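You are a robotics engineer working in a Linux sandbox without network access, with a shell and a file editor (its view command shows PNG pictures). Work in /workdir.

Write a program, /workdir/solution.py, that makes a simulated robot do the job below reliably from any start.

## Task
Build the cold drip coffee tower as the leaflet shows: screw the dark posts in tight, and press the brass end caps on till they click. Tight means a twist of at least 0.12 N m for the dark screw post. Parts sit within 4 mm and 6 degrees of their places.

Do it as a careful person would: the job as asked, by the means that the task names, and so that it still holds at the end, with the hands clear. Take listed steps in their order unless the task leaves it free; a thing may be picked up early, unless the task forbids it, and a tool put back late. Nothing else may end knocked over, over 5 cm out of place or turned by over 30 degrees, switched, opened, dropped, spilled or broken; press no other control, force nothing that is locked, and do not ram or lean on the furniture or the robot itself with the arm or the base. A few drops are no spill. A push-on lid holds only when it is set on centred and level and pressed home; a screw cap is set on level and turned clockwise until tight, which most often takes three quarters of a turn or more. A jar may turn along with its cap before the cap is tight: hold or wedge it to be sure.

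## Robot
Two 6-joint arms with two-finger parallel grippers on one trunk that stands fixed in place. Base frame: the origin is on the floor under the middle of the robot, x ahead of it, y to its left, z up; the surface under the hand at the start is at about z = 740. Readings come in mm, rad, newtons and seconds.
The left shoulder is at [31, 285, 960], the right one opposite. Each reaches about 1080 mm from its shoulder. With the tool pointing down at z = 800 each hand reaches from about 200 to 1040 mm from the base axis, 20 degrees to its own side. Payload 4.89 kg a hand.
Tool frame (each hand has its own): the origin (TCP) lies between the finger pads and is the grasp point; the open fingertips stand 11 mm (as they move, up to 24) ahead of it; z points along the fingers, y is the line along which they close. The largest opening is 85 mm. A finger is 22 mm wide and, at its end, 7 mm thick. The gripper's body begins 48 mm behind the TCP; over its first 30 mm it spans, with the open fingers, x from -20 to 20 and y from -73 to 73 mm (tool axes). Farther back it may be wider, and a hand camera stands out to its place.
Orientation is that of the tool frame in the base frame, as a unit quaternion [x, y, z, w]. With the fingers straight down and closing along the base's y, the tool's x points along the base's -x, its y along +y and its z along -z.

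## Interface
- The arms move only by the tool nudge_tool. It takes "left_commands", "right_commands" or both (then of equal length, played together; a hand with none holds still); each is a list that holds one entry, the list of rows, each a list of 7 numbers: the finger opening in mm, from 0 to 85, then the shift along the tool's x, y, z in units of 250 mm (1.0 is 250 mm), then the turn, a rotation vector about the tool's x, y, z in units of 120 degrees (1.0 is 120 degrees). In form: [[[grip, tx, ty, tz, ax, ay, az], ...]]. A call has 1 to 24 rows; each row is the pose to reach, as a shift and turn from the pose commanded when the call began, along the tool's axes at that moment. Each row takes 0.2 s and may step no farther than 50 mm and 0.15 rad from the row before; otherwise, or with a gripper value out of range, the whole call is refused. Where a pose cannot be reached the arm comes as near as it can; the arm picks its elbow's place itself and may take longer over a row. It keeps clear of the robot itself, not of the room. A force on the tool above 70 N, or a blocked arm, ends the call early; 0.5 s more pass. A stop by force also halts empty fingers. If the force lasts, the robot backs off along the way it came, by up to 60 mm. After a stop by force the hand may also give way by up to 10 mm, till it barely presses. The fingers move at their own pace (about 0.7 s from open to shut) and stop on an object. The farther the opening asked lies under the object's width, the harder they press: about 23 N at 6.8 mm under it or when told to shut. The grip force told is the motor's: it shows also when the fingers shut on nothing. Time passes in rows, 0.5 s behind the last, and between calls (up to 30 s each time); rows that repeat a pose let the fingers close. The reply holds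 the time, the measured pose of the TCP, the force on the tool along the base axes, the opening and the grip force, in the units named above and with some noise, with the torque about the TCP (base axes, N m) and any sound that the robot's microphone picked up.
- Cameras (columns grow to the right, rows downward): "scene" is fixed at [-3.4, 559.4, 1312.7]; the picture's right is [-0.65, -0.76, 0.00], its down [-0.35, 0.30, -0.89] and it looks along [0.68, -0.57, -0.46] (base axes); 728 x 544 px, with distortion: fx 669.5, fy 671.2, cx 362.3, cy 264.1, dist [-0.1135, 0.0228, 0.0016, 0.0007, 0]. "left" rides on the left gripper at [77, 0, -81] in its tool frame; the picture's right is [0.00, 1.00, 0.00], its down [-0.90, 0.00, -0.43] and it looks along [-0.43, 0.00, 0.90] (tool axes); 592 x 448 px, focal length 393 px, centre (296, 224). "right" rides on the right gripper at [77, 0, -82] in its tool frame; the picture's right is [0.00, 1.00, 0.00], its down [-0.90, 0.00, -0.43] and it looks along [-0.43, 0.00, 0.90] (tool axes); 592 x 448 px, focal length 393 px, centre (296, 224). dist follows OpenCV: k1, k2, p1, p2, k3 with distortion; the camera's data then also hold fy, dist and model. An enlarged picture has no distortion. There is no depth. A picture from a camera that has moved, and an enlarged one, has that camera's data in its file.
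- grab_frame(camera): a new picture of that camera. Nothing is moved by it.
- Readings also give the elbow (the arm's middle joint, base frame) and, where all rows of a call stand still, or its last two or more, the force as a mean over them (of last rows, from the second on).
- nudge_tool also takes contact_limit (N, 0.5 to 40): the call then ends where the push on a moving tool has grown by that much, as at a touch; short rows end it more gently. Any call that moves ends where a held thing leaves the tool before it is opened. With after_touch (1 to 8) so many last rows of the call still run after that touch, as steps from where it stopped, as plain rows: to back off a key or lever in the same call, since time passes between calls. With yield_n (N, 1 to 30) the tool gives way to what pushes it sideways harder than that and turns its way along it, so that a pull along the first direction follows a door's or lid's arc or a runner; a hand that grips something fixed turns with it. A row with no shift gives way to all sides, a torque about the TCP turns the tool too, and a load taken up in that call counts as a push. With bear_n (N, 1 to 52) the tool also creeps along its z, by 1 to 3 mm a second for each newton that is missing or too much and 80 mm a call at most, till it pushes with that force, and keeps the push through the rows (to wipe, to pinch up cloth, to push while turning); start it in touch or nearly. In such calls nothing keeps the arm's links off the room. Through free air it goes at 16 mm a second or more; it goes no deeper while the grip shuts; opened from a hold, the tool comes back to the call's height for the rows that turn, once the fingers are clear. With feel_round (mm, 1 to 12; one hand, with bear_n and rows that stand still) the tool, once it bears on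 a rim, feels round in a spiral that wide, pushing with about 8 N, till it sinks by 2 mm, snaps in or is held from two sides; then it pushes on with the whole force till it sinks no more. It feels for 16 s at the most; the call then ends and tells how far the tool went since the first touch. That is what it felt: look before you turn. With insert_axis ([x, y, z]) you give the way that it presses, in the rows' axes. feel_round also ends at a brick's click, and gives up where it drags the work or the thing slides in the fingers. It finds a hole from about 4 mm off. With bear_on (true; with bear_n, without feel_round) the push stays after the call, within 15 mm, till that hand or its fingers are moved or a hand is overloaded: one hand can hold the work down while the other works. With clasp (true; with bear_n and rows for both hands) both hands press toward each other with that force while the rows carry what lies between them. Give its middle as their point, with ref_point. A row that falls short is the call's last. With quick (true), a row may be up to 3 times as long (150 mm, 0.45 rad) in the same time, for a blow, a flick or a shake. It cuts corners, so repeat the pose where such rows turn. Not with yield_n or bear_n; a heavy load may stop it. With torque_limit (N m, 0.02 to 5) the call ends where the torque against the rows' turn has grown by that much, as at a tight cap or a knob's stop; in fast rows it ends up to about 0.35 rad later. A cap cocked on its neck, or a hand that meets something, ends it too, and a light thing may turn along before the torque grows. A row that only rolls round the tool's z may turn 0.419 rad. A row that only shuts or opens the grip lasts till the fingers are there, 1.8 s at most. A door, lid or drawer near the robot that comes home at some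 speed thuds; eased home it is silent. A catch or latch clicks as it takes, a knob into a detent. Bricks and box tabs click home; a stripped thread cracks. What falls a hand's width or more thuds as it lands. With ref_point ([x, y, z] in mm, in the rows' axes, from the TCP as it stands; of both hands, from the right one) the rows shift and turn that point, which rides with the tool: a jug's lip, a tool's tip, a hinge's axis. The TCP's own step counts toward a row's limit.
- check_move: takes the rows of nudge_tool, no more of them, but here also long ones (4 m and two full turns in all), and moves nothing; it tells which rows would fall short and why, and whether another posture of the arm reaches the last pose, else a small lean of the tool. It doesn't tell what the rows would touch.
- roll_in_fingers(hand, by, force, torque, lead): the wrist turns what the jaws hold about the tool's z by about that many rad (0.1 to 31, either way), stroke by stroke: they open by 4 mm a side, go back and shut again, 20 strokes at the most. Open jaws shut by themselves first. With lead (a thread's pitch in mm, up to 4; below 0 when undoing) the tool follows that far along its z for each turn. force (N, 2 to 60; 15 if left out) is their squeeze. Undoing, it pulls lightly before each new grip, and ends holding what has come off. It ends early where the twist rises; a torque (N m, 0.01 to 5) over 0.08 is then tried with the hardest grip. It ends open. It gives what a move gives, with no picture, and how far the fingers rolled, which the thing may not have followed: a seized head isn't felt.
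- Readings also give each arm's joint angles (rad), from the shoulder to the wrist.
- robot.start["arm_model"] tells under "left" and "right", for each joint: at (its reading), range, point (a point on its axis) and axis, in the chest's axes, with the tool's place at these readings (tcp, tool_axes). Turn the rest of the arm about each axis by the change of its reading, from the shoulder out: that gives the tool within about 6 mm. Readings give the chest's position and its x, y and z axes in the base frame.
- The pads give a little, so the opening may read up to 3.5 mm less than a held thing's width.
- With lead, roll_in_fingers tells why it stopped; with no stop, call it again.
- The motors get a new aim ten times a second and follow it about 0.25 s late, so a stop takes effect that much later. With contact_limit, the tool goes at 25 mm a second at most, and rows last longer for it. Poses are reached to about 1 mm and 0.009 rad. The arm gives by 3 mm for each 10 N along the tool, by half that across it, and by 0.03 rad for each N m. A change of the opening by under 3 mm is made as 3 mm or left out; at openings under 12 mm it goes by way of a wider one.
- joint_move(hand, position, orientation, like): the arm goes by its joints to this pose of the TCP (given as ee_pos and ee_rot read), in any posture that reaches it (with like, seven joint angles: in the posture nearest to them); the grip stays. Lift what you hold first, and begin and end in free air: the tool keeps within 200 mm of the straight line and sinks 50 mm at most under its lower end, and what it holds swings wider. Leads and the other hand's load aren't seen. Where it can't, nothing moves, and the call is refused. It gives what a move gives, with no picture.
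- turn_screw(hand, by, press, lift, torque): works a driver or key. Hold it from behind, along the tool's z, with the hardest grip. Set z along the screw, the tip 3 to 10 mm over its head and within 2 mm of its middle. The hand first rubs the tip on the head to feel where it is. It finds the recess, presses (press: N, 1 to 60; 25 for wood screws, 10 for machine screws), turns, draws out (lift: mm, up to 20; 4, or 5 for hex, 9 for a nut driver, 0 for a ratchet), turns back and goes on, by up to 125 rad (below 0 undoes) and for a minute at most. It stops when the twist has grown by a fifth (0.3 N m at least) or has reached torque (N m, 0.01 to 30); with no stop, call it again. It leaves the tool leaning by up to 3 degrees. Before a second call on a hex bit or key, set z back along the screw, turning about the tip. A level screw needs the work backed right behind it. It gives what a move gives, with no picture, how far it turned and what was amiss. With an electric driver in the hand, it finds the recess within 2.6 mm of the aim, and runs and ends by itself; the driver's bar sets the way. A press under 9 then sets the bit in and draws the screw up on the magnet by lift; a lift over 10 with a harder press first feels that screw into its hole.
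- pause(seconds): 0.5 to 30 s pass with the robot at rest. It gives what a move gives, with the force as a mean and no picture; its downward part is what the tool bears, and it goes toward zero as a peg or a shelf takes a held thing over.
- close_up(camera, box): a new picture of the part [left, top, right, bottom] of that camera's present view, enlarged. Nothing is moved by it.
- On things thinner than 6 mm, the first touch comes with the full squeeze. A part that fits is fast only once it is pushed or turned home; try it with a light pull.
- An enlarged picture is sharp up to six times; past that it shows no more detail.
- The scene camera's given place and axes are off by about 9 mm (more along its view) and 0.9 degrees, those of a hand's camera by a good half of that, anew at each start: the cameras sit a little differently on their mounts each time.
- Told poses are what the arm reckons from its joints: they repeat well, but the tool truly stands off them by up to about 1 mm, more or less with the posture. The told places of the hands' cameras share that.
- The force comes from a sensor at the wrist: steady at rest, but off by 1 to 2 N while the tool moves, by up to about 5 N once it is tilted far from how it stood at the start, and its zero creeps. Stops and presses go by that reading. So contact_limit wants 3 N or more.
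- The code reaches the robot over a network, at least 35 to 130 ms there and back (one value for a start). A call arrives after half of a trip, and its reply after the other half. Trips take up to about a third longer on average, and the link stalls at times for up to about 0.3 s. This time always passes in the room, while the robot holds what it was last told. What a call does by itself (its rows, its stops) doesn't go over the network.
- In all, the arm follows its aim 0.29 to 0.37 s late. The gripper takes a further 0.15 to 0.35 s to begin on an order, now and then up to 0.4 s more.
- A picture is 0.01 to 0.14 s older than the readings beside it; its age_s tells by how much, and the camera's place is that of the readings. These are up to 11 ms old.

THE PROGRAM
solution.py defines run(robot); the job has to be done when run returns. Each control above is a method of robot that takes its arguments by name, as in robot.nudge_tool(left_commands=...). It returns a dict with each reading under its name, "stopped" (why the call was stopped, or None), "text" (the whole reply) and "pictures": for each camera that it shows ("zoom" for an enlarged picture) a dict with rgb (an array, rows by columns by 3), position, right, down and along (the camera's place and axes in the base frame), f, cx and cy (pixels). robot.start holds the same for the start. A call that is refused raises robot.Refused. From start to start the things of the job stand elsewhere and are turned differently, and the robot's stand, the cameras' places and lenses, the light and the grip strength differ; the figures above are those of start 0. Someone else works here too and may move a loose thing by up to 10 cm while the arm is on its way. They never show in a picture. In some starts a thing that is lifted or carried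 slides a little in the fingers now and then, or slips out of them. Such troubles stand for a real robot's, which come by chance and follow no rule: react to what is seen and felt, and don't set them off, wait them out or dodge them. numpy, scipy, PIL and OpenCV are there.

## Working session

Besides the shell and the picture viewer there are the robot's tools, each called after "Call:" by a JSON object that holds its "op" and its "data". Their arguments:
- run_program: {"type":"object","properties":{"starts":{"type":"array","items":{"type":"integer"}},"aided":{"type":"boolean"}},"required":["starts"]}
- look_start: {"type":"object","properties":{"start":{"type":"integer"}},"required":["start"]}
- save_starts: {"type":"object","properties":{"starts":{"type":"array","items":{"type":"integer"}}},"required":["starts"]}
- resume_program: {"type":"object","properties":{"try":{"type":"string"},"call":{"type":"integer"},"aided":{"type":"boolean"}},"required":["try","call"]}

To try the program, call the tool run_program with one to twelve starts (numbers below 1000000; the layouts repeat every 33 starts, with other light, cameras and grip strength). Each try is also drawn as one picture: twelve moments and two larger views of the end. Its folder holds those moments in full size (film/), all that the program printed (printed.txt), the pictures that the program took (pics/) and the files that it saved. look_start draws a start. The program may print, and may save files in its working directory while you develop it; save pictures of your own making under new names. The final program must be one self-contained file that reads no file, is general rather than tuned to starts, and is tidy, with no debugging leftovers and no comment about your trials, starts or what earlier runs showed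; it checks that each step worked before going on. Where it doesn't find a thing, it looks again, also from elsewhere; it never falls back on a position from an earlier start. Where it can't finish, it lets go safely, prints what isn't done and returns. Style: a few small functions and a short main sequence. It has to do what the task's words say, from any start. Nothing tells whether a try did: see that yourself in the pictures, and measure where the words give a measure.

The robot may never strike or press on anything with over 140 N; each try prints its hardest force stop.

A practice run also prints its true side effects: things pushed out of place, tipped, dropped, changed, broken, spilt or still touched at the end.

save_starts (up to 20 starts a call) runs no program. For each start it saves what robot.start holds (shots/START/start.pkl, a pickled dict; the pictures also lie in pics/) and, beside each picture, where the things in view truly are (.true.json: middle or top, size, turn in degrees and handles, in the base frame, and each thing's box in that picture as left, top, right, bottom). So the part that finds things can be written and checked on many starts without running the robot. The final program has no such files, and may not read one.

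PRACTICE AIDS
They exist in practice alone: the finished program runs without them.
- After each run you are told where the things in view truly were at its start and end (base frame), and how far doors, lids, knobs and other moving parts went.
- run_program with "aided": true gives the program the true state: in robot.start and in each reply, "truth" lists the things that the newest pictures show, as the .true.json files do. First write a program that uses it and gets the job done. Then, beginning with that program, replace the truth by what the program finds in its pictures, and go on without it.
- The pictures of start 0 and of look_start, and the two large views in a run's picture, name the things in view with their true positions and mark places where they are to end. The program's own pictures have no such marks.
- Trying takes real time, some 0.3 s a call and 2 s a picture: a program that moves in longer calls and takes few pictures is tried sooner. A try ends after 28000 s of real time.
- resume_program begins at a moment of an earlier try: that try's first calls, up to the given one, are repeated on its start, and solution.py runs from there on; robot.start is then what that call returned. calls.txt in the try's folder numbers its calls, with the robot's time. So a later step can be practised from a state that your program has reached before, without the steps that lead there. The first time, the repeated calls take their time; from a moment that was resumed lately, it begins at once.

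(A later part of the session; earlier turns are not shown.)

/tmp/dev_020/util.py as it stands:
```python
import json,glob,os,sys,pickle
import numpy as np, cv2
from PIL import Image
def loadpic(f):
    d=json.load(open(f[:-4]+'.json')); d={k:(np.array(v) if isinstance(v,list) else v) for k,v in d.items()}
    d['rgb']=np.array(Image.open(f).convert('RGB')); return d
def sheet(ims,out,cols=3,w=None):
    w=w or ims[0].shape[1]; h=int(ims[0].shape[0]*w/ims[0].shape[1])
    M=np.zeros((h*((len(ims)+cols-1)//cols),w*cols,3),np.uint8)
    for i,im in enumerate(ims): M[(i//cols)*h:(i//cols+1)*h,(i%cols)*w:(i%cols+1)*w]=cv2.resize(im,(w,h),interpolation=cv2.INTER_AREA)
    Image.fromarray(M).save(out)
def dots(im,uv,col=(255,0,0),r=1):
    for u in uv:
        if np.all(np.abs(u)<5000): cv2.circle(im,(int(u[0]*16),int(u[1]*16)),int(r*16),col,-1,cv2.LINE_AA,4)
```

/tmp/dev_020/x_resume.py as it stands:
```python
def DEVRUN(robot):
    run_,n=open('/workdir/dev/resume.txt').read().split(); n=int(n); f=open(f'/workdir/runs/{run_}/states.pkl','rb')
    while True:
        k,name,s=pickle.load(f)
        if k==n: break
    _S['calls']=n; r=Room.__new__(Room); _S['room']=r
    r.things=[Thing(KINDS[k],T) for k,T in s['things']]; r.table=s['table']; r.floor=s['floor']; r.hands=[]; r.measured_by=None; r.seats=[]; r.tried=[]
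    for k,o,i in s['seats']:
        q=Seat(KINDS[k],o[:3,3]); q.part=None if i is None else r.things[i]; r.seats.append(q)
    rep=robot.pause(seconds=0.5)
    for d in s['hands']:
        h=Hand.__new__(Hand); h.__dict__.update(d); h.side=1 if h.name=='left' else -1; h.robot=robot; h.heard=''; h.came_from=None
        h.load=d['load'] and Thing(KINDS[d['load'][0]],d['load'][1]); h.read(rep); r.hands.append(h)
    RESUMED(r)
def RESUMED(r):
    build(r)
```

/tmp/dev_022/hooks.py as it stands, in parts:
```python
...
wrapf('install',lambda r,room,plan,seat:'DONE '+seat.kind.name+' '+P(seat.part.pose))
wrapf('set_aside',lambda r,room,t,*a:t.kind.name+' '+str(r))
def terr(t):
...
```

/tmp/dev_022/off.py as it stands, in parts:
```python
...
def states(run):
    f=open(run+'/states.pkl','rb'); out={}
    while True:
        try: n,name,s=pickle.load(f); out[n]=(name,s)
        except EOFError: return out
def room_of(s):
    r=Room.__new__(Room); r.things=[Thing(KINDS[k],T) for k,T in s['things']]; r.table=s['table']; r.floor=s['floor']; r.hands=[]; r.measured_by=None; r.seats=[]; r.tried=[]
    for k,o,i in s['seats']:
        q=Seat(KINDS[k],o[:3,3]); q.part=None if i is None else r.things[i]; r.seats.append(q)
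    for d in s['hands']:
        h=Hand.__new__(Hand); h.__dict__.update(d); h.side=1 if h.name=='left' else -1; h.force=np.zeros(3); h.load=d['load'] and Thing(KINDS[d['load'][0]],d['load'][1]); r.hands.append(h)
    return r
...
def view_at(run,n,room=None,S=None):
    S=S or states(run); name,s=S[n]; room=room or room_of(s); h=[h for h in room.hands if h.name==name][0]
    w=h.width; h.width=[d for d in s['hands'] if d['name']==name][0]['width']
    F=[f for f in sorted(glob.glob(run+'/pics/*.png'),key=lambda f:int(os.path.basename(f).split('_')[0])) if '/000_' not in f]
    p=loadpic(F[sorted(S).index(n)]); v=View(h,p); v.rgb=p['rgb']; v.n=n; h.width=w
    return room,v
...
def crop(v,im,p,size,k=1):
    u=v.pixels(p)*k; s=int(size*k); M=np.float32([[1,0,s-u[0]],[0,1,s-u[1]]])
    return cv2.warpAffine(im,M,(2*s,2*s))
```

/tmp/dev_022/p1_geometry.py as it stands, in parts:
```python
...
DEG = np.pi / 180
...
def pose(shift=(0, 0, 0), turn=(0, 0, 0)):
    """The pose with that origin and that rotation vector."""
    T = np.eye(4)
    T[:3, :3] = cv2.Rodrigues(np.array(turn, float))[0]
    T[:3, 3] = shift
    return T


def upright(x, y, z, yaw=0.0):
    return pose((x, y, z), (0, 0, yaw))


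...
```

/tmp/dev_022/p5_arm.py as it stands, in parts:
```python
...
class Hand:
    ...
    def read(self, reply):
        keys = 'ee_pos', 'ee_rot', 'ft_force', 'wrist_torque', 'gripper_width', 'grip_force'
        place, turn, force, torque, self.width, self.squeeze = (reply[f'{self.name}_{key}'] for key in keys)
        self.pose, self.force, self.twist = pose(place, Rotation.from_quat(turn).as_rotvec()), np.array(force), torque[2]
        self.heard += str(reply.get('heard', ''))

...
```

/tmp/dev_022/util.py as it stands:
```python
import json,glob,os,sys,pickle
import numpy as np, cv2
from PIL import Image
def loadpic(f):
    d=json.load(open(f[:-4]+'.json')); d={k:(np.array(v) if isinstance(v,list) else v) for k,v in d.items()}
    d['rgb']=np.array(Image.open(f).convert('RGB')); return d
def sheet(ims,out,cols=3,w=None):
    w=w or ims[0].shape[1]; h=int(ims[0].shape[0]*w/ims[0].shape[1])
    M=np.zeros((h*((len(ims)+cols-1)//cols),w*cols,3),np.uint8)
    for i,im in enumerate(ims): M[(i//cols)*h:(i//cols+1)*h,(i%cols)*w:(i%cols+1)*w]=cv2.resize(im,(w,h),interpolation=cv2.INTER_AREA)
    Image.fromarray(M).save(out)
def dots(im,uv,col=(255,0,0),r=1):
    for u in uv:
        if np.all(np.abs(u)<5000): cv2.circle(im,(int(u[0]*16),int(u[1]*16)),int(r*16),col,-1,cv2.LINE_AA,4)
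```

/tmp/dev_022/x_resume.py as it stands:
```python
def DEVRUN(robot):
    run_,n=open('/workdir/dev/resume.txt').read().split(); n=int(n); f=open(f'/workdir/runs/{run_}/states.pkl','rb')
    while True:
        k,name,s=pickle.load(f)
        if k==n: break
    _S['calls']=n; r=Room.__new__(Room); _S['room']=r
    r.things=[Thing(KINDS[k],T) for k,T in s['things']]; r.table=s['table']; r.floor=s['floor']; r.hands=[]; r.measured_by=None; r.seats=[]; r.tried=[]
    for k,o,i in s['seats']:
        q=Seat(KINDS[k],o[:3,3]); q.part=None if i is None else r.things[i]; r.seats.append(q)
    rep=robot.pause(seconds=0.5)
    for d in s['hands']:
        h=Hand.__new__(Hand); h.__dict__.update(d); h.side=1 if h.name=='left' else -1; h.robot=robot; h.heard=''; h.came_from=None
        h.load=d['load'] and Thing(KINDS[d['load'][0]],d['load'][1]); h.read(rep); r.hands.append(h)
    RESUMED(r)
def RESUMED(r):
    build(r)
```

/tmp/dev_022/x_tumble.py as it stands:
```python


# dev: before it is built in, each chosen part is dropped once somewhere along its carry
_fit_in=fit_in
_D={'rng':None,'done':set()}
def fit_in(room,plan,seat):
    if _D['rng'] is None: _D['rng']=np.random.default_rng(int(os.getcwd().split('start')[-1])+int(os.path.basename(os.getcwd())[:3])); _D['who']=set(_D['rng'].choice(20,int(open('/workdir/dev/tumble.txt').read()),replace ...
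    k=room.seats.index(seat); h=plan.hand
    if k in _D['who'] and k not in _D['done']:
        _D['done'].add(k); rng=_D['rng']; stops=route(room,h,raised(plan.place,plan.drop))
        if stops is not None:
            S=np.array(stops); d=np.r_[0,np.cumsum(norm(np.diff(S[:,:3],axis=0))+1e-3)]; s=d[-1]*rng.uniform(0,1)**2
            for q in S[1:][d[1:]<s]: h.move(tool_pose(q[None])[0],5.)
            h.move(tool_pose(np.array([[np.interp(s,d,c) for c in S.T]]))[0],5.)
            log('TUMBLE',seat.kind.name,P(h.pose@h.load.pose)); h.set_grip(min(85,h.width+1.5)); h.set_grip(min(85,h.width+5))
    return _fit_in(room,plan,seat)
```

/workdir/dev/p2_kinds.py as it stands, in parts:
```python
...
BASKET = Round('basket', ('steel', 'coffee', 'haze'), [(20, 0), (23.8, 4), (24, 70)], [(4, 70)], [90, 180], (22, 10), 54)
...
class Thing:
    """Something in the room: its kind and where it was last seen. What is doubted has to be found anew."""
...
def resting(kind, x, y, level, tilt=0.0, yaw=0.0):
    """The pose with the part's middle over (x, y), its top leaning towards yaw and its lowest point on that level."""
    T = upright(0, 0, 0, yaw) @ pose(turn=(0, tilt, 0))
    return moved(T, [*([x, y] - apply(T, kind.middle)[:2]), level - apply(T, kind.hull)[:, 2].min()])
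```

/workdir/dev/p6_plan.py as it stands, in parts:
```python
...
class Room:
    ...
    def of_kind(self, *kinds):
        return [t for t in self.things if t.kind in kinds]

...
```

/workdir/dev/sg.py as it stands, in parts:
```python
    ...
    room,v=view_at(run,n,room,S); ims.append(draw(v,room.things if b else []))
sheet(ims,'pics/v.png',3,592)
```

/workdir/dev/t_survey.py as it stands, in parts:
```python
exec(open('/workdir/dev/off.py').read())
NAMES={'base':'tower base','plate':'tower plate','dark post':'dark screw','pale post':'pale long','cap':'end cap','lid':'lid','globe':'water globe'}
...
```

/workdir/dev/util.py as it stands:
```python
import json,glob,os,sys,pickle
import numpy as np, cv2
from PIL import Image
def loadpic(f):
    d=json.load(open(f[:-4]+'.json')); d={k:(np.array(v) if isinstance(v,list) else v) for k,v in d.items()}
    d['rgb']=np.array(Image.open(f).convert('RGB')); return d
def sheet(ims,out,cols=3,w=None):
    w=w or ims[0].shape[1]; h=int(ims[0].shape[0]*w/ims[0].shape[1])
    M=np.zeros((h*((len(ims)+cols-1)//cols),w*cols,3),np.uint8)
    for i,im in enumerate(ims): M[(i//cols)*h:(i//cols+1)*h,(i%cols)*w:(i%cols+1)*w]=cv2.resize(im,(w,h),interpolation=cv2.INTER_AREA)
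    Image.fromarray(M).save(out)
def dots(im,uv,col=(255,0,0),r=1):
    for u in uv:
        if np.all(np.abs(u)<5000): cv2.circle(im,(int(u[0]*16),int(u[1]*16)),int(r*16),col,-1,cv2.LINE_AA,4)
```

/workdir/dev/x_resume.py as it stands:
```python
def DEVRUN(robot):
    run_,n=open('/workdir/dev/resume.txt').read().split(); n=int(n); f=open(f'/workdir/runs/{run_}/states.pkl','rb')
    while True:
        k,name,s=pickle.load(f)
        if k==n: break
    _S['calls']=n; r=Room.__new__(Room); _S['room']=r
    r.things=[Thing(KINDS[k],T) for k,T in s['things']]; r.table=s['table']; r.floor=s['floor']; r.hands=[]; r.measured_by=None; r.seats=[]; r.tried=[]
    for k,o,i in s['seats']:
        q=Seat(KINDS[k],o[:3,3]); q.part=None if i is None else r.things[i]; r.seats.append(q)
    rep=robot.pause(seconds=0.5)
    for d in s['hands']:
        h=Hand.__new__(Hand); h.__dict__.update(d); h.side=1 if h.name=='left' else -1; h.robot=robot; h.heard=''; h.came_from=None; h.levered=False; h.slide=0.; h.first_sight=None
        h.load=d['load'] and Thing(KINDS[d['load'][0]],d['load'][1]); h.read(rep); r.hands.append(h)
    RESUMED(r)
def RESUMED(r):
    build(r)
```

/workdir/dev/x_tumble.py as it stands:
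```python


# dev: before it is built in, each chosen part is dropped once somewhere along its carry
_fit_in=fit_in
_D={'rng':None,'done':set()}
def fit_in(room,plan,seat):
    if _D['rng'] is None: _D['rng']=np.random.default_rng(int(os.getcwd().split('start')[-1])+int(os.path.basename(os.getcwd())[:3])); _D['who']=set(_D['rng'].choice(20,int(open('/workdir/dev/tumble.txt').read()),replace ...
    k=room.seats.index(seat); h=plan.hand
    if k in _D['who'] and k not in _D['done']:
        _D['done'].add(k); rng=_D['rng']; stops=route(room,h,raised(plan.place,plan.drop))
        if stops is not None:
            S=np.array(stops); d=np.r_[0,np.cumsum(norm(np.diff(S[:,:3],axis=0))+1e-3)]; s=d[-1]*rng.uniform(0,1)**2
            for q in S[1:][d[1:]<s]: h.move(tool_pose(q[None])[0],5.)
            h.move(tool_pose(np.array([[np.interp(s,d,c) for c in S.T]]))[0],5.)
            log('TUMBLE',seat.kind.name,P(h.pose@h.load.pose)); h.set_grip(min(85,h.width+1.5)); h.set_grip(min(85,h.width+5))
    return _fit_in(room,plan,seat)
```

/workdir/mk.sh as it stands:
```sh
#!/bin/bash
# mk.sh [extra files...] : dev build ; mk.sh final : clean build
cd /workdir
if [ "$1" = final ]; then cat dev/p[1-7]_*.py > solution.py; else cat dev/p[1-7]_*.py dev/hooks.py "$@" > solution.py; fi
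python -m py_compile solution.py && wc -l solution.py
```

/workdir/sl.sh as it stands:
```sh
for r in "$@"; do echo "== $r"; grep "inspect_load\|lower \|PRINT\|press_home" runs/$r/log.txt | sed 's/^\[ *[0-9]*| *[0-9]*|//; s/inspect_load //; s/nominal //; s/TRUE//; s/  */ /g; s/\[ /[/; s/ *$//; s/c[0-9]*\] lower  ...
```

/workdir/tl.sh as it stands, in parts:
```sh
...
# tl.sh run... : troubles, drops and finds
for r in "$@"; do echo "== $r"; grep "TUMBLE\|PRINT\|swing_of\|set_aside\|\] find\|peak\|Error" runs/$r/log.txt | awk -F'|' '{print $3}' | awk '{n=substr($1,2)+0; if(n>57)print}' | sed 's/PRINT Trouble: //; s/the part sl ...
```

Call:
{"op": "resume_program", "data": {"try": "023_start32", "call": 309, "aided": true}}

```text
start 32: the program crashed; ended at 1096 s after 43 calls; force stops 0; side effects: none; picture: runs/024_start32/film.png
truly, at the start (base frame, mm): drip tower base middle [771.0, -110.0, 750.0], turned 7.0 degrees; pale long post middle [912.0, 223.0, 838.0], turned -107.0 degrees; pale long post middle [896.0, 169.0, 838.0], turned -107.0 degrees; pale long post middle [880.0, 116.0, 838.0], turned -107.0 degrees; pale long post middle [863.0, 62.0, 838.0], turned -107.0 degrees; tower plate middle [629.0, 125.0, 759.0], turned -94.0 degrees; tower plate middle [629.0, -356.0, 759.0], turned -101.0 degrees; coffee carafe middle [782.0, -649.0, 778.0], turned -120.0 degrees; glass funnel middle [920.0, -249.0, 783.0], turned -41.0 degrees; coffee basket middle [917.0, -342.0, 775.0], turned -153.0 degrees; drip screen middle [711.0, -549.0, 751.0], turned -154.0 degrees; water globe middle [812.0, -363.0, 811.0], turned -76.0 degrees; globe lid middle [911.0, -505.0, 757.0], turned -94.0 degrees; dark screw post middle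 [855.0, 240.0, 821.0], turned -107.0 degrees; brass end cap middle [732.0, 269.0, 752.0], turned -64.0 degrees; dark screw post middle [839.0, 187.0, 821.0], turned -107.0 degrees
truly, at the end (base frame, mm): drip tower base middle [771.0, -110.0, 750.0], turned 7.0 degrees; pale long post middle [912.0, 223.0, 838.0], turned -107.0 degrees; pale long post middle [811.0, 389.0, 818.0], turned -90.0 degrees; pale long post middle [880.0, 116.0, 838.0], turned -107.0 degrees; pale long post middle [863.0, 62.0, 838.0], turned -107.0 degrees; tower plate middle [629.0, 125.0, 759.0], turned -94.0 degrees; tower plate middle [629.0, -356.0, 759.0], turned -101.0 degrees; coffee carafe middle [782.0, -649.0, 778.0], turned -120.0 degrees; glass funnel middle [920.0, -249.0, 783.0], turned -41.0 degrees; coffee basket middle [917.0, -342.0, 775.0], turned -153.0 degrees; drip screen middle [711.0, -549.0, 751.0], turned -154.0 degrees; water globe middle [812.0, -363.0, 811.0], turned -76.0 degrees; globe lid middle [911.0, -505.0, 757.0], turned -94.0 degrees; dark screw post middle [705.0, -163.0, 821.0], turned -78.0 degrees; brass end cap middle [732.0, 269.0, 752.0], turned -64.0 degrees; dark screw post middle [837.0, -56.0, 821.0], turned -106.0 degrees
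Traceback (most recent call last):
  File "solution.py", line 1910, in run
    try: (globals().get('DEVRUN') or _run)(robot)
         ~~~~~~~~~~~~~~~~~~~~~~~~~~~~~~~~~^^^^^^^
  File "solution.py", line 1926, in DEVRUN
    RESUMED(r)
    ~~~~~~~^^^
  File "solution.py", line 1928, in RESUMED
    build(r)
    ~~~~~^^^
  File "solution.py", line 1818, in build
    advance(room, seat)
    ~~~~~~~^^^^^^^^^^^^
  File "solution.py", line 1779, in advance
    elif not any(set_aside(room, t, goal) for t in loose) and not any(clear_around(room, t) for t in loose):
                                                                  ~~~^^^^^^^^^^^^^^^^^^^^^^^^^^^^^^^^^^^^^^
  File "solution.py", line 1779, in <genexpr>
    elif not any(set_aside(room, t, goal) for t in loose) and not any(clear_around(room, t) for t in loose):
                                                                      ~~~~~~~~~~~~^^^^^^^^^
  File "solution.py", line 1741, in clear_around
    return any(set_aside(room, t, away_from=thing) for t in near[:count][::-1])
  File "solution.py", line 1741, in <genexpr>
    return any(set_aside(room, t, away_from=thing) for t in near[:count][::-1])
               ~~~~~~~~~^^^^^^^^^^^^^^^^^^^^^^^^^^
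  File "solution.py", line 1858, in g
    t=time.process_time(); r=f(*a,**k); m=fmt(r,*a,**k)
                                          ~~~^^^^^^^^^^
TypeError: <lambda>() got an unexpected keyword argument 'away_from'
```

```bash
cd /workdir && sed -i "s/wrapf('set_aside',lambda r,room,t,\*a:/wrapf('set_aside',lambda r,room,t,*a,**k:/" dev/hooks.py && ./mk.sh dev/x_resume.py
```

```text
1928 solution.py
```

Call:
{"op": "resume_program", "data": {"try": "023_start32", "call": 309, "aided": true}}

```text
start 32: the program ran to its end; ended at 2701 s after 691 calls; force stops 0; side effects: none; picture: runs/025_start32/film.png
truly, at the start (base frame, mm): drip tower base middle [771.0, -110.0, 750.0], turned 7.0 degrees; pale long post middle [912.0, 223.0, 838.0], turned -107.0 degrees; pale long post middle [896.0, 169.0, 838.0], turned -107.0 degrees; pale long post middle [880.0, 116.0, 838.0], turned -107.0 degrees; pale long post middle [863.0, 62.0, 838.0], turned -107.0 degrees; tower plate middle [629.0, 125.0, 759.0], turned -94.0 degrees; tower plate middle [629.0, -356.0, 759.0], turned -101.0 degrees; coffee carafe middle [782.0, -649.0, 778.0], turned -120.0 degrees; glass funnel middle [920.0, -249.0, 783.0], turned -41.0 degrees; coffee basket middle [917.0, -342.0, 775.0], turned -153.0 degrees; drip screen middle [711.0, -549.0, 751.0], turned -154.0 degrees; water globe middle [812.0, -363.0, 811.0], turned -76.0 degrees; globe lid middle [911.0, -505.0, 757.0], turned -94.0 degrees; dark screw post middle [855.0, 240.0, 821.0], turned -107.0 degrees; brass end cap middle [732.0, 269.0, 752.0], turned -64.0 degrees; dark screw post middle [839.0, 187.0, 821.0], turned -107.0 degrees
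truly, at the end (base frame, mm): drip tower base middle [768.0, -109.0, 750.0], turned 7.0 degrees; pale long post middle [834.0, -56.0, 954.0], turned -128.0 degrees; pale long post middle [691.0, -72.0, 954.0], turned -128.0 degrees; pale long post middle [701.0, -162.0, 954.0], turned -127.0 degrees; pale long post middle [845.0, -145.0, 954.0], turned -113.0 degrees; tower plate middle [768.0, -109.0, 870.0], turned -173.0 degrees; tower plate middle [768.0, -108.0, 1015.0], turned -173.0 degrees; coffee carafe middle [767.0, -108.0, 794.0], turned -83.0 degrees; glass funnel middle [769.0, -109.0, 888.0], turned 111.0 degrees; coffee basket middle [769.0, -109.0, 914.0], turned -133.0 degrees; drip screen middle [768.0, -109.0, 951.0], turned -114.0 degrees; water globe middle [768.0, -108.0, 1043.0], turned -53.0 degrees; globe lid middle [768.0, -109.0, 1116.0], turned -70.0 degrees; dark screw post middle [702.0, -162.0, 821.0], turned -81.0 degrees; brass end cap middle [834.0, -56.0, 1033.0], turned -88.0 degrees; dark screw post middle [834.0, -56.0, 821.0], turned -106.0 degrees
Trouble: the part slipped out of the fingers.
```

```bash
cd /workdir && sed -i "s/replace=False))/replace=False))|{7}/" dev/x_tumble.py && echo 4 > dev/tumble.txt && ./mk.sh dev/x_tumble.py
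```

```text
1928 solution.py
```

Call:
{"op": "run_program", "data": {"starts": [16,21,12,18,26,28,30,36], "aided": true}}

```text
start 16: the program ran to its end; ended at 2166 s after 768 calls; force stops 0; side effects: none; picture: runs/026_start16/film.png
truly, at the start (base frame, mm): drip tower base middle [725.0, -82.0, 750.0], turned -179.0 degrees; pale long post middle [819.0, 266.0, 838.0], turned -72.0 degrees; pale long post middle [836.0, 213.0, 838.0], turned -72.0 degrees; pale long post middle [854.0, 160.0, 838.0], turned -72.0 degrees; pale long post middle [871.0, 107.0, 838.0], turned -72.0 degrees; tower plate middle [561.0, 100.0, 759.0], turned -89.0 degrees; tower plate middle [594.0, -277.0, 759.0], turned -91.0 degrees; coffee carafe middle [665.0, -573.0, 778.0], turned 126.0 degrees; glass funnel middle [900.0, -430.0, 783.0], turned 159.0 degrees; coffee basket middle [841.0, -217.0, 775.0], turned 99.0 degrees; drip screen middle [574.0, -488.0, 751.0], turned 55.0 degrees; water globe middle [749.0, -403.0, 811.0], turned -81.0 degrees; globe lid middle [821.0, -559.0, 757.0], turned 118.0 degrees; dark screw post middle [762.0, 248.0, 821.0], turned -72.0 degrees; brass end cap middle [548.0, 242.0, 752.0], turned 40.0 degrees; dark screw post middle [779.0, 194.0, 821.0], turned -72.0 degrees
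truly, at the end (base frame, mm): drip tower base middle [724.0, -79.0, 750.0], turned 172.0 degrees; pale long post middle [819.0, 266.0, 838.0], turned -72.0 degrees; pale long post middle [836.0, 213.0, 838.0], turned -72.0 degrees; pale long post middle [854.0, 160.0, 838.0], turned -72.0 degrees; pale long post middle [871.0, 107.0, 838.0], turned -72.0 degrees; tower plate middle [724.0, -78.0, 870.0], turned 173.0 degrees; tower plate middle [594.0, -277.0, 759.0], turned -91.0 degrees; coffee carafe middle [724.0, -77.0, 794.0], turned 164.0 degrees; glass funnel middle [725.0, -78.0, 888.0], turned -178.0 degrees; coffee basket middle [734.0, -95.0, 966.0], turned 110.0 degrees; drip screen middle [574.0, -488.0, 751.0], turned 55.0 degrees; water globe middle [749.0, -403.0, 811.0], turned -81.0 degrees; globe lid middle [821.0, -559.0, 757.0], turned 118.0 degrees; dark screw post middle [647.0, -113.0, 821.0], turned -67.0 degrees; brass end cap middle [548.0, 242.0, 752.0], turned 40.0 degrees; dark screw post middle [659.0, -24.0, 821.0], turned -65.0 degrees
Trouble: the part slipped out of the fingers.
Trouble: the part slipped out of the fingers.
Trouble: the basket can not be brought to its place.
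Trouble: the basket can not be brought to its place.
Trouble: the basket can not be brought to its place.
Trouble: the basket can not be brought to its place.
Trouble: the basket can not be brought to its place.
Trouble: the basket can not be brought to its place.
Not built in: basket, screen, pale post, pale post, pale post, pale post, plate, cap, cap, cap, cap, globe, lid.

start 21: the program ran to its end; ended at 3000 s after 1046 calls; force stops 0; side effects: none; picture: runs/026_start21/film.png
truly, at the start (base frame, mm): drip tower base middle [893.0, -40.0, 750.0], turned -4.0 degrees; pale long post middle [898.0, 264.0, 838.0], turned -89.0 degrees; pale long post middle [899.0, 208.0, 838.0], turned -89.0 degrees; pale long post middle [900.0, 152.0, 838.0], turned -89.0 degrees; pale long post middle [901.0, 96.0, 838.0], turned -89.0 degrees; tower plate middle [707.0, 166.0, 759.0], turned -76.0 degrees; tower plate middle [708.0, -264.0, 759.0], turned -76.0 degrees; coffee carafe middle [866.0, -478.0, 778.0], turned -120.0 degrees; glass funnel middle [718.0, -67.0, 783.0], turned -3.0 degrees; coffee basket middle [998.0, -218.0, 775.0], turned 81.0 degrees; drip screen middle [1004.0, -373.0, 751.0], turned 168.0 degrees; water globe middle [879.0, -284.0, 811.0], turned -98.0 degrees; globe lid middle [690.0, -489.0, 757.0], turned -68.0 degrees; dark screw post middle [838.0, 262.0, 821.0], turned -89.0 degrees; brass end cap middle [632.0, 377.0, 752.0], turned -84.0 degrees; dark screw post middle [839.0, 207.0, 821.0], turned -89.0 degrees
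truly, at the end (base frame, mm): drip tower base middle [890.0, -40.0, 750.0], turned -5.0 degrees; pale long post middle [898.0, 264.0, 838.0], turned -89.0 degrees; pale long post middle [899.0, 208.0, 838.0], turned -89.0 degrees; pale long post middle [900.0, 152.0, 838.0], turned -89.0 degrees; pale long post middle [901.0, 96.0, 838.0], turned -89.0 degrees; tower plate middle [707.0, 166.0, 759.0], turned -76.0 degrees; tower plate middle [890.0, -39.0, 870.0], turned -5.0 degrees; coffee carafe middle [891.0, -39.0, 794.0], turned -96.0 degrees; glass funnel middle [890.0, -38.0, 888.0], turned -60.0 degrees; coffee basket middle [645.0, -83.0, 764.0], turned 90.0 degrees; drip screen middle [1004.0, -373.0, 751.0], turned 168.0 degrees; water globe middle [879.0, -284.0, 811.0], turned -98.0 degrees; globe lid middle [690.0, -489.0, 757.0], turned -68.0 degrees; dark screw post middle [815.0, -79.0, 821.0], turned -50.0 degrees; brass end cap middle [632.0, 377.0, 752.0], turned -84.0 degrees; dark screw post middle [822.0, 11.0, 821.0], turned -86.0 degrees
Trouble: the part slipped out of the fingers.
Trouble: the part slipped out of the fingers.
Trouble: the part slipped out of the fingers.
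Trouble: the basket has swung round in the fingers.
Trouble: the basket can not be brought to its place.
Trouble: the part slipped out of the fingers.
Trouble: the basket has swung round in the fingers.
Trouble: the fingers did not close on the part.
Not built in: basket, screen, pale post, pale post, pale post, pale post, plate, cap, cap, cap, cap, globe, lid.

start 12: the program ran to its end; ended at 2521 s after 930 calls; force stops 0; side effects: none; picture: runs/026_start12/film.png
truly, at the start (base frame, mm): drip tower base middle [655.0, -73.0, 750.0], turned -174.0 degrees; pale long post middle [895.0, 255.0, 838.0], turned -76.0 degrees; pale long post middle [908.0, 201.0, 838.0], turned -76.0 degrees; pale long post middle [922.0, 146.0, 838.0], turned -76.0 degrees; pale long post middle [935.0, 92.0, 838.0], turned -76.0 degrees; tower plate middle [637.0, 180.0, 759.0], turned -90.0 degrees; tower plate middle [619.0, -297.0, 759.0], turned -84.0 degrees; coffee carafe middle [911.0, -236.0, 778.0], turned -14.0 degrees; glass funnel middle [824.0, -72.0, 783.0], turned 135.0 degrees; coffee basket middle [876.0, -397.0, 775.0], turned -141.0 degrees; drip screen middle [889.0, -319.0, 751.0], turned -17.0 degrees; water globe middle [775.0, -325.0, 811.0], turned -92.0 degrees; globe lid middle [708.0, -471.0, 757.0], turned 40.0 degrees; dark screw post middle [837.0, 241.0, 821.0], turned -76.0 degrees; brass end cap middle [610.0, 334.0, 752.0], turned -56.0 degrees; dark screw post middle [850.0, 186.0, 821.0], turned -76.0 degrees
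truly, at the end (base frame, mm): drip tower base middle [654.0, -74.0, 750.0], turned -175.0 degrees; pale long post middle [895.0, 255.0, 838.0], turned -76.0 degrees; pale long post middle [908.0, 201.0, 838.0], turned -76.0 degrees; pale long post middle [922.0, 146.0, 838.0], turned -76.0 degrees; pale long post middle [935.0, 92.0, 838.0], turned -76.0 degrees; tower plate middle [654.0, -74.0, 870.0], turned -176.0 degrees; tower plate middle [619.0, -297.0, 759.0], turned -84.0 degrees; coffee carafe middle [653.0, -75.0, 794.0], turned -8.0 degrees; glass funnel middle [656.0, -74.0, 888.0], turned 143.0 degrees; coffee basket middle [657.0, -75.0, 914.0], turned -128.0 degrees; drip screen middle [827.0, -293.0, 751.0], turned -19.0 degrees; water globe middle [775.0, -325.0, 811.0], turned -92.0 degrees; globe lid middle [708.0, -471.0, 757.0], turned 40.0 degrees; dark screw post middle [730.0, -113.0, 821.0], turned -20.0 degrees; brass end cap middle [610.0, 334.0, 752.0], turned -56.0 degrees; dark screw post middle [722.0, -23.0, 821.0], turned -54.0 degrees
Trouble: the part slipped out of the fingers.
Trouble: the part slipped out of the fingers.
Trouble: the part slipped out of the fingers.
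Trouble: the part slipped out of the fingers.
Trouble: the screen can not be brought to its place.
Trouble: the screen can not be brought to its place.
Trouble: the screen can not be brought to its place.
Trouble: the screen can not be brought to its place.
Trouble: the screen can not be brought to its place.
Trouble: the screen can not be brought to its place.
Not built in: screen, pale post, pale post, pale post, pale post, plate, cap, cap, cap, cap, globe, lid.

start 18: the program ran to its end; ended at 2638 s after 900 calls; force stops 0; side effects: dt basket on the floor; picture: runs/026_start18/film.png
truly, at the start (base frame, mm): drip tower base middle [665.0, -84.0, 750.0], turned 3.0 degrees; pale long post middle [896.0, 223.0, 838.0], turned -110.0 degrees; pale long post middle [877.0, 171.0, 838.0], turned -110.0 degrees; pale long post middle [858.0, 118.0, 838.0], turned -110.0 degrees; pale long post middle [839.0, 65.0, 838.0], turned -110.0 degrees; tower plate middle [633.0, 122.0, 759.0], turned -100.0 degrees; tower plate middle [637.0, -285.0, 759.0], turned -92.0 degrees; coffee carafe middle [931.0, -253.0, 778.0], turned 76.0 degrees; glass funnel middle [794.0, -35.0, 783.0], turned 77.0 degrees; coffee basket middle [595.0, -493.0, 775.0], turned 173.0 degrees; drip screen middle [742.0, -290.0, 751.0], turned -103.0 degrees; water globe middle [825.0, -317.0, 811.0], turned -90.0 degrees; globe lid middle [803.0, -460.0, 757.0], turned 66.0 degrees; dark screw post middle [840.0, 244.0, 821.0], turned -110.0 degrees; brass end cap middle [745.0, 353.0, 752.0], turned -93.0 degrees; dark screw post middle [821.0, 191.0, 821.0], turned -110.0 degrees
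truly, at the end (base frame, mm): drip tower base middle [665.0, -83.0, 750.0], turned 3.0 degrees; pale long post middle [896.0, 223.0, 838.0], turned -110.0 degrees; pale long post middle [877.0, 171.0, 838.0], turned -110.0 degrees; pale long post middle [858.0, 118.0, 838.0], turned -110.0 degrees; pale long post middle [839.0, 65.0, 838.0], turned -110.0 degrees; tower plate middle [664.0, -82.0, 870.0], turned -177.0 degrees; tower plate middle [637.0, -285.0, 759.0], turned -92.0 degrees; coffee carafe middle [666.0, -84.0, 794.0], turned 97.0 degrees; glass funnel middle [664.0, -81.0, 888.0], turned 80.0 degrees; coffee basket middle [551.0, -428.0, 24.0], turned -52.0 degrees; drip screen middle [742.0, -290.0, 751.0], turned -103.0 degrees; water globe middle [825.0, -317.0, 811.0], turned -90.0 degrees; globe lid middle [803.0, -460.0, 757.0], turned 66.0 degrees; dark screw post middle [591.0, -41.0, 821.0], turned -126.0 degrees; brass end cap middle [745.0, 353.0, 752.0], turned -93.0 degrees; dark screw post middle [595.0, -131.0, 821.0], turned -133.0 degrees
Trouble: the part slipped out of the fingers.
Trouble: the part slipped out of the fingers.
Trouble: the part slipped out of the fingers.
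Trouble: the fingers did not close on the part.
Trouble: the fingers did not close on the part.
Trouble: the fingers did not close on the part.
Trouble: the fingers did not close on the part.
Trouble: the basket can not be brought to its place.
Trouble: the fingers did not close on the part.
Not built in: basket, screen, pale post, pale post, pale post, pale post, plate, cap, cap, cap, cap, globe, lid.

start 26: the program ran to its end; ended at 3045 s after 918 calls; force stops 0; side effects: none; picture: runs/026_start26/film.png
truly, at the start (base frame, mm): drip tower base middle [616.0, -143.0, 750.0], turned -178.0 degrees; pale long post middle [840.0, 248.0, 838.0], turned -79.0 degrees; pale long post middle [850.0, 193.0, 838.0], turned -79.0 degrees; pale long post middle [860.0, 138.0, 838.0], turned -79.0 degrees; pale long post middle [871.0, 83.0, 838.0], turned -79.0 degrees; tower plate middle [594.0, 74.0, 759.0], turned -115.0 degrees; tower plate middle [526.0, -323.0, 759.0], turned -92.0 degrees; coffee carafe middle [817.0, -505.0, 778.0], turned 158.0 degrees; glass funnel middle [498.0, -483.0, 783.0], turned 24.0 degrees; coffee basket middle [818.0, -403.0, 775.0], turned -180.0 degrees; drip screen middle [618.0, -455.0, 751.0], turned -95.0 degrees; water globe middle [833.0, -285.0, 803.0], turned -92.0 degrees; globe lid middle [611.0, -582.0, 757.0], turned -49.0 degrees; dark screw post middle [781.0, 237.0, 821.0], turned -79.0 degrees; brass end cap middle [512.0, 265.0, 752.0], turned -104.0 degrees; dark screw post middle [791.0, 182.0, 821.0], turned -79.0 degrees
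truly, at the end (base frame, mm): drip tower base middle [615.0, -145.0, 750.0], turned 176.0 degrees; pale long post middle [840.0, 248.0, 838.0], turned -79.0 degrees; pale long post middle [850.0, 193.0, 838.0], turned -79.0 degrees; pale long post middle [860.0, 138.0, 838.0], turned -79.0 degrees; pale long post middle [870.0, 83.0, 838.0], turned -79.0 degrees; tower plate middle [616.0, -144.0, 870.0], turned 176.0 degrees; tower plate middle [526.0, -323.0, 759.0], turned -92.0 degrees; coffee carafe middle [615.0, -144.0, 794.0], turned -127.0 degrees; glass funnel middle [616.0, -143.0, 888.0], turned 66.0 degrees; coffee basket middle [641.0, -316.0, 764.0], turned 0.0 degrees; drip screen middle [618.0, -455.0, 751.0], turned -95.0 degrees; water globe middle [833.0, -285.0, 803.0], turned -92.0 degrees; globe lid middle [611.0, -582.0, 757.0], turned -49.0 degrees; dark screw post middle [546.0, -95.0, 821.0], turned -106.0 degrees; brass end cap middle [512.0, 265.0, 752.0], turned -104.0 degrees; dark screw post middle [540.0, -185.0, 821.0], turned -124.0 degrees
Trouble: the part slipped out of the fingers.
Trouble: the part slipped out of the fingers.
Trouble: the basket can not be brought to its place.
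Trouble: the basket can not be brought to its place.
Trouble: the basket can not be brought to its place.
Trouble: the fingers did not close on the part.
Trouble: the basket can not be brought to its place.
Trouble: the fingers did not close on the part.
Not built in: basket, screen, pale post, pale post, pale post, pale post, plate, cap, cap, cap, cap, globe, lid.

start 28: the program ran to its end; ended at 3186 s after 1255 calls; force stops 0; side effects: none; picture: runs/026_start28/film.png
truly, at the start (base frame, mm): drip tower base middle [708.0, 24.0, 750.0], turned 175.0 degrees; pale long post middle [881.0, 374.0, 838.0], turned -101.0 degrees; pale long post middle [870.0, 319.0, 838.0], turned -101.0 degrees; pale long post middle [860.0, 264.0, 838.0], turned -101.0 degrees; pale long post middle [849.0, 209.0, 838.0], turned -101.0 degrees; tower plate middle [624.0, 232.0, 759.0], turned -85.0 degrees; tower plate middle [621.0, -187.0, 759.0], turned -97.0 degrees; coffee carafe middle [736.0, -462.0, 778.0], turned -114.0 degrees; glass funnel middle [929.0, -36.0, 783.0], turned -89.0 degrees; coffee basket middle [617.0, -542.0, 775.0], turned -86.0 degrees; drip screen middle [736.0, -262.0, 751.0], turned -165.0 degrees; water globe middle [855.0, -400.0, 803.0], turned -162.0 degrees; globe lid middle [579.0, -350.0, 757.0], turned -150.0 degrees; dark screw post middle [822.0, 386.0, 821.0], turned -101.0 degrees; brass end cap middle [629.0, 383.0, 752.0], turned -88.0 degrees; dark screw post middle [811.0, 331.0, 821.0], turned -101.0 degrees
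truly, at the end (base frame, mm): drip tower base middle [713.0, 20.0, 750.0], turned 169.0 degrees; pale long post middle [651.0, 79.0, 954.0], turned -130.0 degrees; pale long post middle [634.0, -10.0, 954.0], turned -131.0 degrees; pale long post middle [775.0, -38.0, 954.0], turned -132.0 degrees; pale long post middle [792.0, 50.0, 954.0], turned -116.0 degrees; tower plate middle [713.0, 21.0, 870.0], turned 169.0 degrees; tower plate middle [713.0, 20.0, 1015.0], turned 169.0 degrees; coffee carafe middle [712.0, 22.0, 794.0], turned -80.0 degrees; glass funnel middle [713.0, 21.0, 888.0], turned -84.0 degrees; coffee basket middle [714.0, 21.0, 914.0], turned -31.0 degrees; drip screen middle [713.0, 20.0, 951.0], turned -147.0 degrees; water globe middle [714.0, 21.0, 1043.0], turned -25.0 degrees; globe lid middle [714.0, 20.0, 1116.0], turned -118.0 degrees; dark screw post middle [633.0, -10.0, 821.0], turned -126.0 degrees; brass end cap middle [792.0, 50.0, 1033.0], turned -115.0 degrees; dark screw post middle [651.0, 79.0, 821.0], turned -123.0 degrees
Trouble: the part slipped out of the fingers.
Trouble: the part slipped out of the fingers.
Trouble: the part slipped out of the fingers.
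Trouble: the part slipped out of the fingers.
Trouble: the part slipped out of the fingers.
Trouble: the globe has swung round in the fingers.
Trouble: the lid does not go into its place.
The tower is built.

start 30: the program ran to its end; ended at 2591 s after 979 calls; force stops 0; side effects: none; picture: runs/026_start30/film.png
truly, at the start (base frame, mm): drip tower base middle [691.0, -168.0, 750.0], turned 178.0 degrees; pale long post middle [873.0, 208.0, 838.0], turned -96.0 degrees; pale long post middle [867.0, 152.0, 838.0], turned -96.0 degrees; pale long post middle [861.0, 96.0, 838.0], turned -96.0 degrees; pale long post middle [856.0, 41.0, 838.0], turned -96.0 degrees; tower plate middle [650.0, 37.0, 759.0], turned -91.0 degrees; tower plate middle [647.0, -387.0, 759.0], turned -65.0 degrees; coffee carafe middle [890.0, -624.0, 778.0], turned -161.0 degrees; glass funnel middle [924.0, -511.0, 783.0], turned 81.0 degrees; coffee basket middle [707.0, -568.0, 775.0], turned -32.0 degrees; drip screen middle [925.0, -361.0, 751.0], turned 0.0 degrees; water globe middle [948.0, -208.0, 803.0], turned -171.0 degrees; globe lid middle [642.0, -705.0, 757.0], turned 10.0 degrees; dark screw post middle [813.0, 214.0, 821.0], turned -96.0 degrees; brass end cap middle [578.0, 203.0, 752.0], turned -71.0 degrees; dark screw post middle [807.0, 158.0, 821.0], turned -96.0 degrees
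truly, at the end (base frame, mm): drip tower base middle [691.0, -163.0, 750.0], turned 179.0 degrees; pale long post middle [762.0, -210.0, 954.0], turned -106.0 degrees; pale long post middle [620.0, -116.0, 954.0], turned -123.0 degrees; pale long post middle [618.0, -206.0, 954.0], turned -122.0 degrees; pale long post middle [764.0, -120.0, 954.0], turned -106.0 degrees; tower plate middle [691.0, -163.0, 1015.0], turned -1.0 degrees; tower plate middle [691.0, -162.0, 870.0], turned -1.0 degrees; coffee carafe middle [692.0, -162.0, 794.0], turned -72.0 degrees; glass funnel middle [689.0, -162.0, 888.0], turned 112.0 degrees; coffee basket middle [688.0, -162.0, 914.0], turned -13.0 degrees; drip screen middle [689.0, -161.0, 951.0], turned -2.0 degrees; water globe middle [690.0, -162.0, 1043.0], turned -173.0 degrees; globe lid middle [691.0, -162.0, 1116.0], turned 54.0 degrees; dark screw post middle [618.0, -206.0, 821.0], turned -136.0 degrees; brass end cap middle [764.0, -120.0, 1033.0], turned -102.0 degrees; dark screw post middle [620.0, -116.0, 821.0], turned -115.0 degrees
Trouble: the part slipped out of the fingers.
Trouble: the part slipped out of the fingers.
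Trouble: the part slipped out of the fingers.
Trouble: the part slipped out of the fingers.
Trouble: the fingers did not close on the part.
The tower is built.

start 36: the program ran to its end; ended at 1920 s after 725 calls; force stops 0; side effects: dt basket on the floor; picture: runs/026_start36/film.png
truly, at the start (base frame, mm): drip tower base middle [829.0, -83.0, 750.0], turned -164.0 degrees; pale long post middle [893.0, 277.0, 838.0], turned -81.0 degrees; pale long post middle [901.0, 222.0, 838.0], turned -81.0 degrees; pale long post middle [910.0, 167.0, 838.0], turned -81.0 degrees; pale long post middle [919.0, 111.0, 838.0], turned -81.0 degrees; tower plate middle [638.0, 57.0, 759.0], turned -88.0 degrees; tower plate middle [647.0, -342.0, 759.0], turned -113.0 degrees; coffee carafe middle [835.0, -576.0, 778.0], turned 154.0 degrees; glass funnel middle [943.0, 12.0, 783.0], turned -169.0 degrees; coffee basket middle [829.0, -479.0, 775.0], turned 80.0 degrees; drip screen middle [715.0, -558.0, 751.0], turned -63.0 degrees; water globe middle [846.0, -368.0, 811.0], turned -119.0 degrees; globe lid middle [621.0, -509.0, 757.0], turned -69.0 degrees; dark screw post middle [833.0, 268.0, 821.0], turned -81.0 degrees; brass end cap middle [571.0, 268.0, 752.0], turned -100.0 degrees; dark screw post middle [842.0, 213.0, 821.0], turned -81.0 degrees
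truly, at the end (base frame, mm): drip tower base middle [829.0, -79.0, 750.0], turned -168.0 degrees; pale long post middle [893.0, 277.0, 838.0], turned -81.0 degrees; pale long post middle [901.0, 222.0, 838.0], turned -81.0 degrees; pale long post middle [910.0, 167.0, 838.0], turned -81.0 degrees; pale long post middle [919.0, 111.0, 838.0], turned -81.0 degrees; tower plate middle [830.0, -78.0, 870.0], turned -168.0 degrees; tower plate middle [647.0, -342.0, 759.0], turned -113.0 degrees; coffee carafe middle [830.0, -78.0, 794.0], turned -149.0 degrees; glass funnel middle [829.0, -78.0, 888.0], turned 112.0 degrees; coffee basket middle [548.0, -1246.0, 24.0], turned -48.0 degrees; drip screen middle [715.0, -558.0, 751.0], turned -63.0 degrees; water globe middle [847.0, -367.0, 811.0], turned -119.0 degrees; globe lid middle [621.0, -509.0, 757.0], turned -69.0 degrees; dark screw post middle [750.0, -50.0, 821.0], turned -102.0 degrees; brass end cap middle [571.0, 268.0, 752.0], turned -100.0 degrees; dark screw post middle [769.0, -138.0, 821.0], turned -103.0 degrees
Trouble: the part slipped out of the fingers.
Trouble: the basket can not be brought to its place.
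Trouble: the basket can not be brought to its place.
Trouble: the basket can not be brought to its place.
Trouble: the basket can not be brought to its place.
Trouble: the basket can not be brought to its place.
Trouble: the basket can not be brought to its place.
Not built in: basket, screen, pale post, pale post, pale post, pale post, plate, cap, cap, cap, cap, globe, lid.
```

```bash
cd /workdir; for s in 16 21 18 26 36; do echo "== $s"; grep "TUMBLE\|PRINT\|swing_of\|set_aside\|\] find\|best_plan basket cost" runs/026_start$s/log.txt | sed 's/^\[[^c]*//' | awk '/TUMBLE basket/{p=1} p' | sed 's/PRINT Trouble: //; s/the part slipped out of the fingers./SLIP/; s/\.[0-9]\([ )]\)/\1/g; s/ [0-9]*\.[0-9]s$//; s/  */ /g; s/ *$//; s/best_plan basket cost/plan/; s/ from ([^)]*)//; s/ drop.*//' | cut -c1-120 | uniq | head -32; done | cut -c1-125
```

```text
== 16
c428] TUMBLE basket (735 -90 964 y6 t0)
c429] SLIP
c475] find basket (1093 -564 759 y-92 t86) 0.61
c481] find basket (1074 -567 759 y-89 t82) 0.73
c481] set_aside basket False
c481] the basket can not be brought to its place.
c525] set_aside basket False
c525] the basket can not be brought to its place.
c569] set_aside basket False
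c569] the basket can not be brought to its place.
c613] set_aside basket False
c613] the basket can not be brought to its place.
c657] set_aside basket False
c657] the basket can not be brought to its place.
c701] set_aside basket False
c701] the basket can not be brought to its place.
c745] find basket (1090 -568 759 y-91 t82) 0.71
c751] find basket (1044 -567 757 y-90 t82) 0.78
c759] find basket (1008 -565 786 y92 t91) 0.61
c767] find basket (1058 -565 769 y-95 t83) 0.64
c768] PRINT Not built in: basket, screen, pale post, pale post, pale post, pale post, plate, cap, cap, cap, cap, globe, 
== 21
c537] TUMBLE basket (984 -197 790 y-9 t0)
c538] SLIP
c583] find basket (949 -236 764 y-30 t89) 0.77
c597] find basket (949 -236 764 y153 t90) 0.69
c597] plan 4 right w48 hc0 pick (988 -257 778 y152 t-15) lift 65 place (645 -60 777 y-0 t-15)
c615] swing_of 29 match 0.13 -> 0.57 TRUE[ 1 0 -8.3] t91
c615] the basket has swung round in the fingers.
c672] find basket (951 -234 765 y-28 t89) 0.76
c685] find basket (951 -234 764 y-21 t89) 0.68
c685] plan 4 right w48 hc0 pick (982 -255 778 y152 t-0) lift 55 place (652 -90 777 y-0 t0)
c716] find basket (618 -95 761 y1 t88) 0.46
c716] set_aside basket True
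c716] plan 10 right w48 hc0 pick (651 -95 774 y0 t-29) lift 35 place (884 -52 912 y70 t60)
c716] plan 8 right w48 hc0 pick (683 -98 774 y9 t-27) lift 35 place (642 -93 805 y15 t60)
c730] swing_of 0 match 0.37 -> 0.37 TRUE[ 0 0 -0.8] t180
c742] find basket (654 -89 810 y180 t180) 0.59
c742] set_aside basket True
c742] plan 8 right w48 hc0 pick (642 -92 801 y15 t60) lift 35 place (680 -93 775 y8 t-29)
c769] find basket (1223 122 765 y31 t6) 0.68
c769] set_aside basket True
c769] set_aside basket False
c769] the basket can not be brought to its place.
c813] find basket (617 -89 765 y180 t92) 0.57
c822] find basket (617 -88 763 y-177 t90) 0.47
c822] plan 11 left w48 hc0 pick (651 -85 775 y-9 t-29) lift 35 place (884 -29 912 y-65 t60)
c822] plan 12 right w48 hc0 pick (672 -92 775 y8 t-29) lift 35 place (642 -63 794 y15 t60)
c832] SLIP
c879] find basket (890 -38 945 y180 t180) 0.52
c889] find basket (679 -80 764 y177 t89) 0.47
c898] find basket (608 -81 763 y-179 t90) 0.48
c898] plan 10 left w48 hc0 pick (652 -77 775 y-8 t-29) lift 35 place (884 -29 923 y-65 t60)
c898] plan 11 left w48 hc0 pick (663 -77 775 y-8 t-29) lift 35 place (642 -56 794 y-15 t60)
== 18
c481] TUMBLE basket (595 -492 790 y-15 t0)
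c482] SLIP
c527] find basket (662 -82 945 y180 t180) 0.62
c534] find basket (662 -86 945 y180 t180) 0.59
c534] plan 7 left w48 hc0 pick (659 -93 920 y60 t30) lift 85 place (612 390 770 y0 t-60)
c542] the fingers did not close on the part.
c588] find basket (1068 -560 789 y-87 t82) 0.66
c596] find basket (661 -82 945 y180 t180) 0.61
c602] find basket (661 -83 945 y180 t180) 0.61
c602] plan 7 left w48 hc0 pick (651 -83 907 y-0 t45) lift 85 place (599 390 773 y0 t-45)
c610] the fingers did not close on the part.
c656] find basket (661 -81 945 y180 t180) 0.59
c663] find basket (661 -85 945 y180 t180) 0.57
c663] plan 9 left w48 hc0 pick (656 -90 920 y45 t30) lift 85 place (612 390 770 y0 t-60)
c671] the fingers did not close on the part.
c717] find basket (660 -80 945 y180 t180) 0.60
c724] find basket (661 -85 945 y180 t180) 0.58
c724] plan 10 left w48 hc0 pick (652 -90 907 y30 t45) lift 85 place (599 390 773 y0 t-45)
c733] the fingers did not close on the part.
c779] find basket (1073 -121 763 y88 t68) 0.67
c787] find basket (1107 -125 763 y85 t79) 0.65
c787] set_aside basket False
c787] the basket can not be brought to its place.
c831] find basket (660 -80 945 y180 t180) 0.60
c838] find basket (662 -84 945 y180 t180) 0.57
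c838] plan 11 left w48 hc0 pick (657 -89 920 y45 t30) lift 85 place (612 390 770 y0 t-60)
c846] the fingers did not close on the part.
c892] find basket (660 -80 945 y180 t180) 0.62
c899] find basket (662 -84 945 y180 t180) 0.57
c900] PRINT Not built in: basket, screen, pale post, pale post, pale post, pale post, plate, cap, cap, cap, cap, globe, 
== 26
c451] TUMBLE basket (611 -179 963 y11 t0)
c452] SLIP
c498] find basket (613 -143 945 y180 t180) 0.61
c505] find basket (641 -279 761 y89 t86) 0.63
c514] find basket (1056 -525 767 y-86 t80) 0.69
c520] find basket (1057 -523 758 y-84 t82) 0.65
c520] set_aside basket False
c520] the basket can not be brought to its place.
c564] find basket (612 -145 945 y180 t180) 0.61
c571] find basket (641 -279 761 y89 t86) 0.60
c580] find basket (1059 -523 759 y-85 t81) 0.71
c584] find basket (1034 -524 754 y-85 t82) 0.64
c584] set_aside basket False
c584] the basket can not be brought to its place.
c628] find basket (612 -143 945 y180 t180) 0.61
c635] find basket (641 -279 761 y89 t86) 0.61
c644] find basket (1059 -527 757 y-86 t79) 0.64
c648] find basket (1055 -524 759 y-84 t82) 0.64
c648] set_aside basket False
c648] the basket can not be brought to its place.
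c692] find basket (641 -279 761 y89 t85) 0.61
c701] find basket (612 -143 945 y180 t180) 0.60
c708] find basket (612 -144 945 y180 t180) 0.60
c708] plan 6 left w48 hc0 pick (602 -144 907 y-0 t45) lift 85 place (619 390 773 y-0 t-45)
c716] the fingers did not close on the part.
c762] find basket (642 -279 761 y89 t86) 0.61
c771] find basket (1059 -524 760 y-88 t82) 0.68
c775] find basket (1036 -524 754 y-84 t82) 0.64
c775] set_aside basket False
c775] the basket can not be brought to its place.
c819] find basket (613 -143 945 y180 t180) 0.61
c826] find basket (641 -279 761 y89 t86) 0.62
== 36
c409] TUMBLE basket (831 -385 963 y-4 t0)
c410] SLIP
c456] find basket (1126 -86 754 y92 t85) 0.72
c460] find basket (1097 -86 751 y87 t87) 0.77
c460] set_aside basket False
c460] the basket can not be brought to its place.
c504] set_aside basket False
c504] the basket can not be brought to its place.
c548] set_aside basket False
c548] the basket can not be brought to its place.
c592] set_aside basket False
c592] the basket can not be brought to its place.
c636] set_aside basket False
c636] the basket can not be brought to its place.
c680] set_aside basket False
c680] the basket can not be brought to its place.
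c725] PRINT Not built in: basket, screen, pale post, pale post, pale post, pale post, plate, cap, cap, cap, cap, globe, 
```

```bash
cd /workdir && cat > dev/t_b.py <<'EOF'
exec(open('/workdir/dev/off.py').read())
ims=[]
for r,ns,after in (('026_start21',(590,592,594,597),600),('026_start21',(816,818,820,822),825),('026_start26',(501,503,505),506),('026_start16',(479,),482),('026_start18',(530,532,534),536),('026_start26',(518,),521)):
    run='runs/'+r; S=states(run); K=sorted(S); room=room_of(S[min(k for k in K if k>=after)][1]); b=room.of_kind(BASKET)
    if not b or r=='026_start26' and after==506: b=[Thing(BASKET,upright(641,-279,761,89*DEG)@pose(turn=(0,86*DEG,0)))] ; b[0].pose=resting(BASKET,641,-316,740,90*DEG,-90*DEG)
    for n in ns:
        n=min(k for k in K if k>=n); v=view_at(run,n,room,S)[1]; im=crop(v,v.rgb,b[0].middle,110); cv2.putText(im,r[9:]+':'+str(n),(5,18),0,.6,(255,255,0),2); ims.append(im)
sheet(ims,'pics/v.png',6,290)
EOF
python dev/t_b.py
```

```text
(no output)
```

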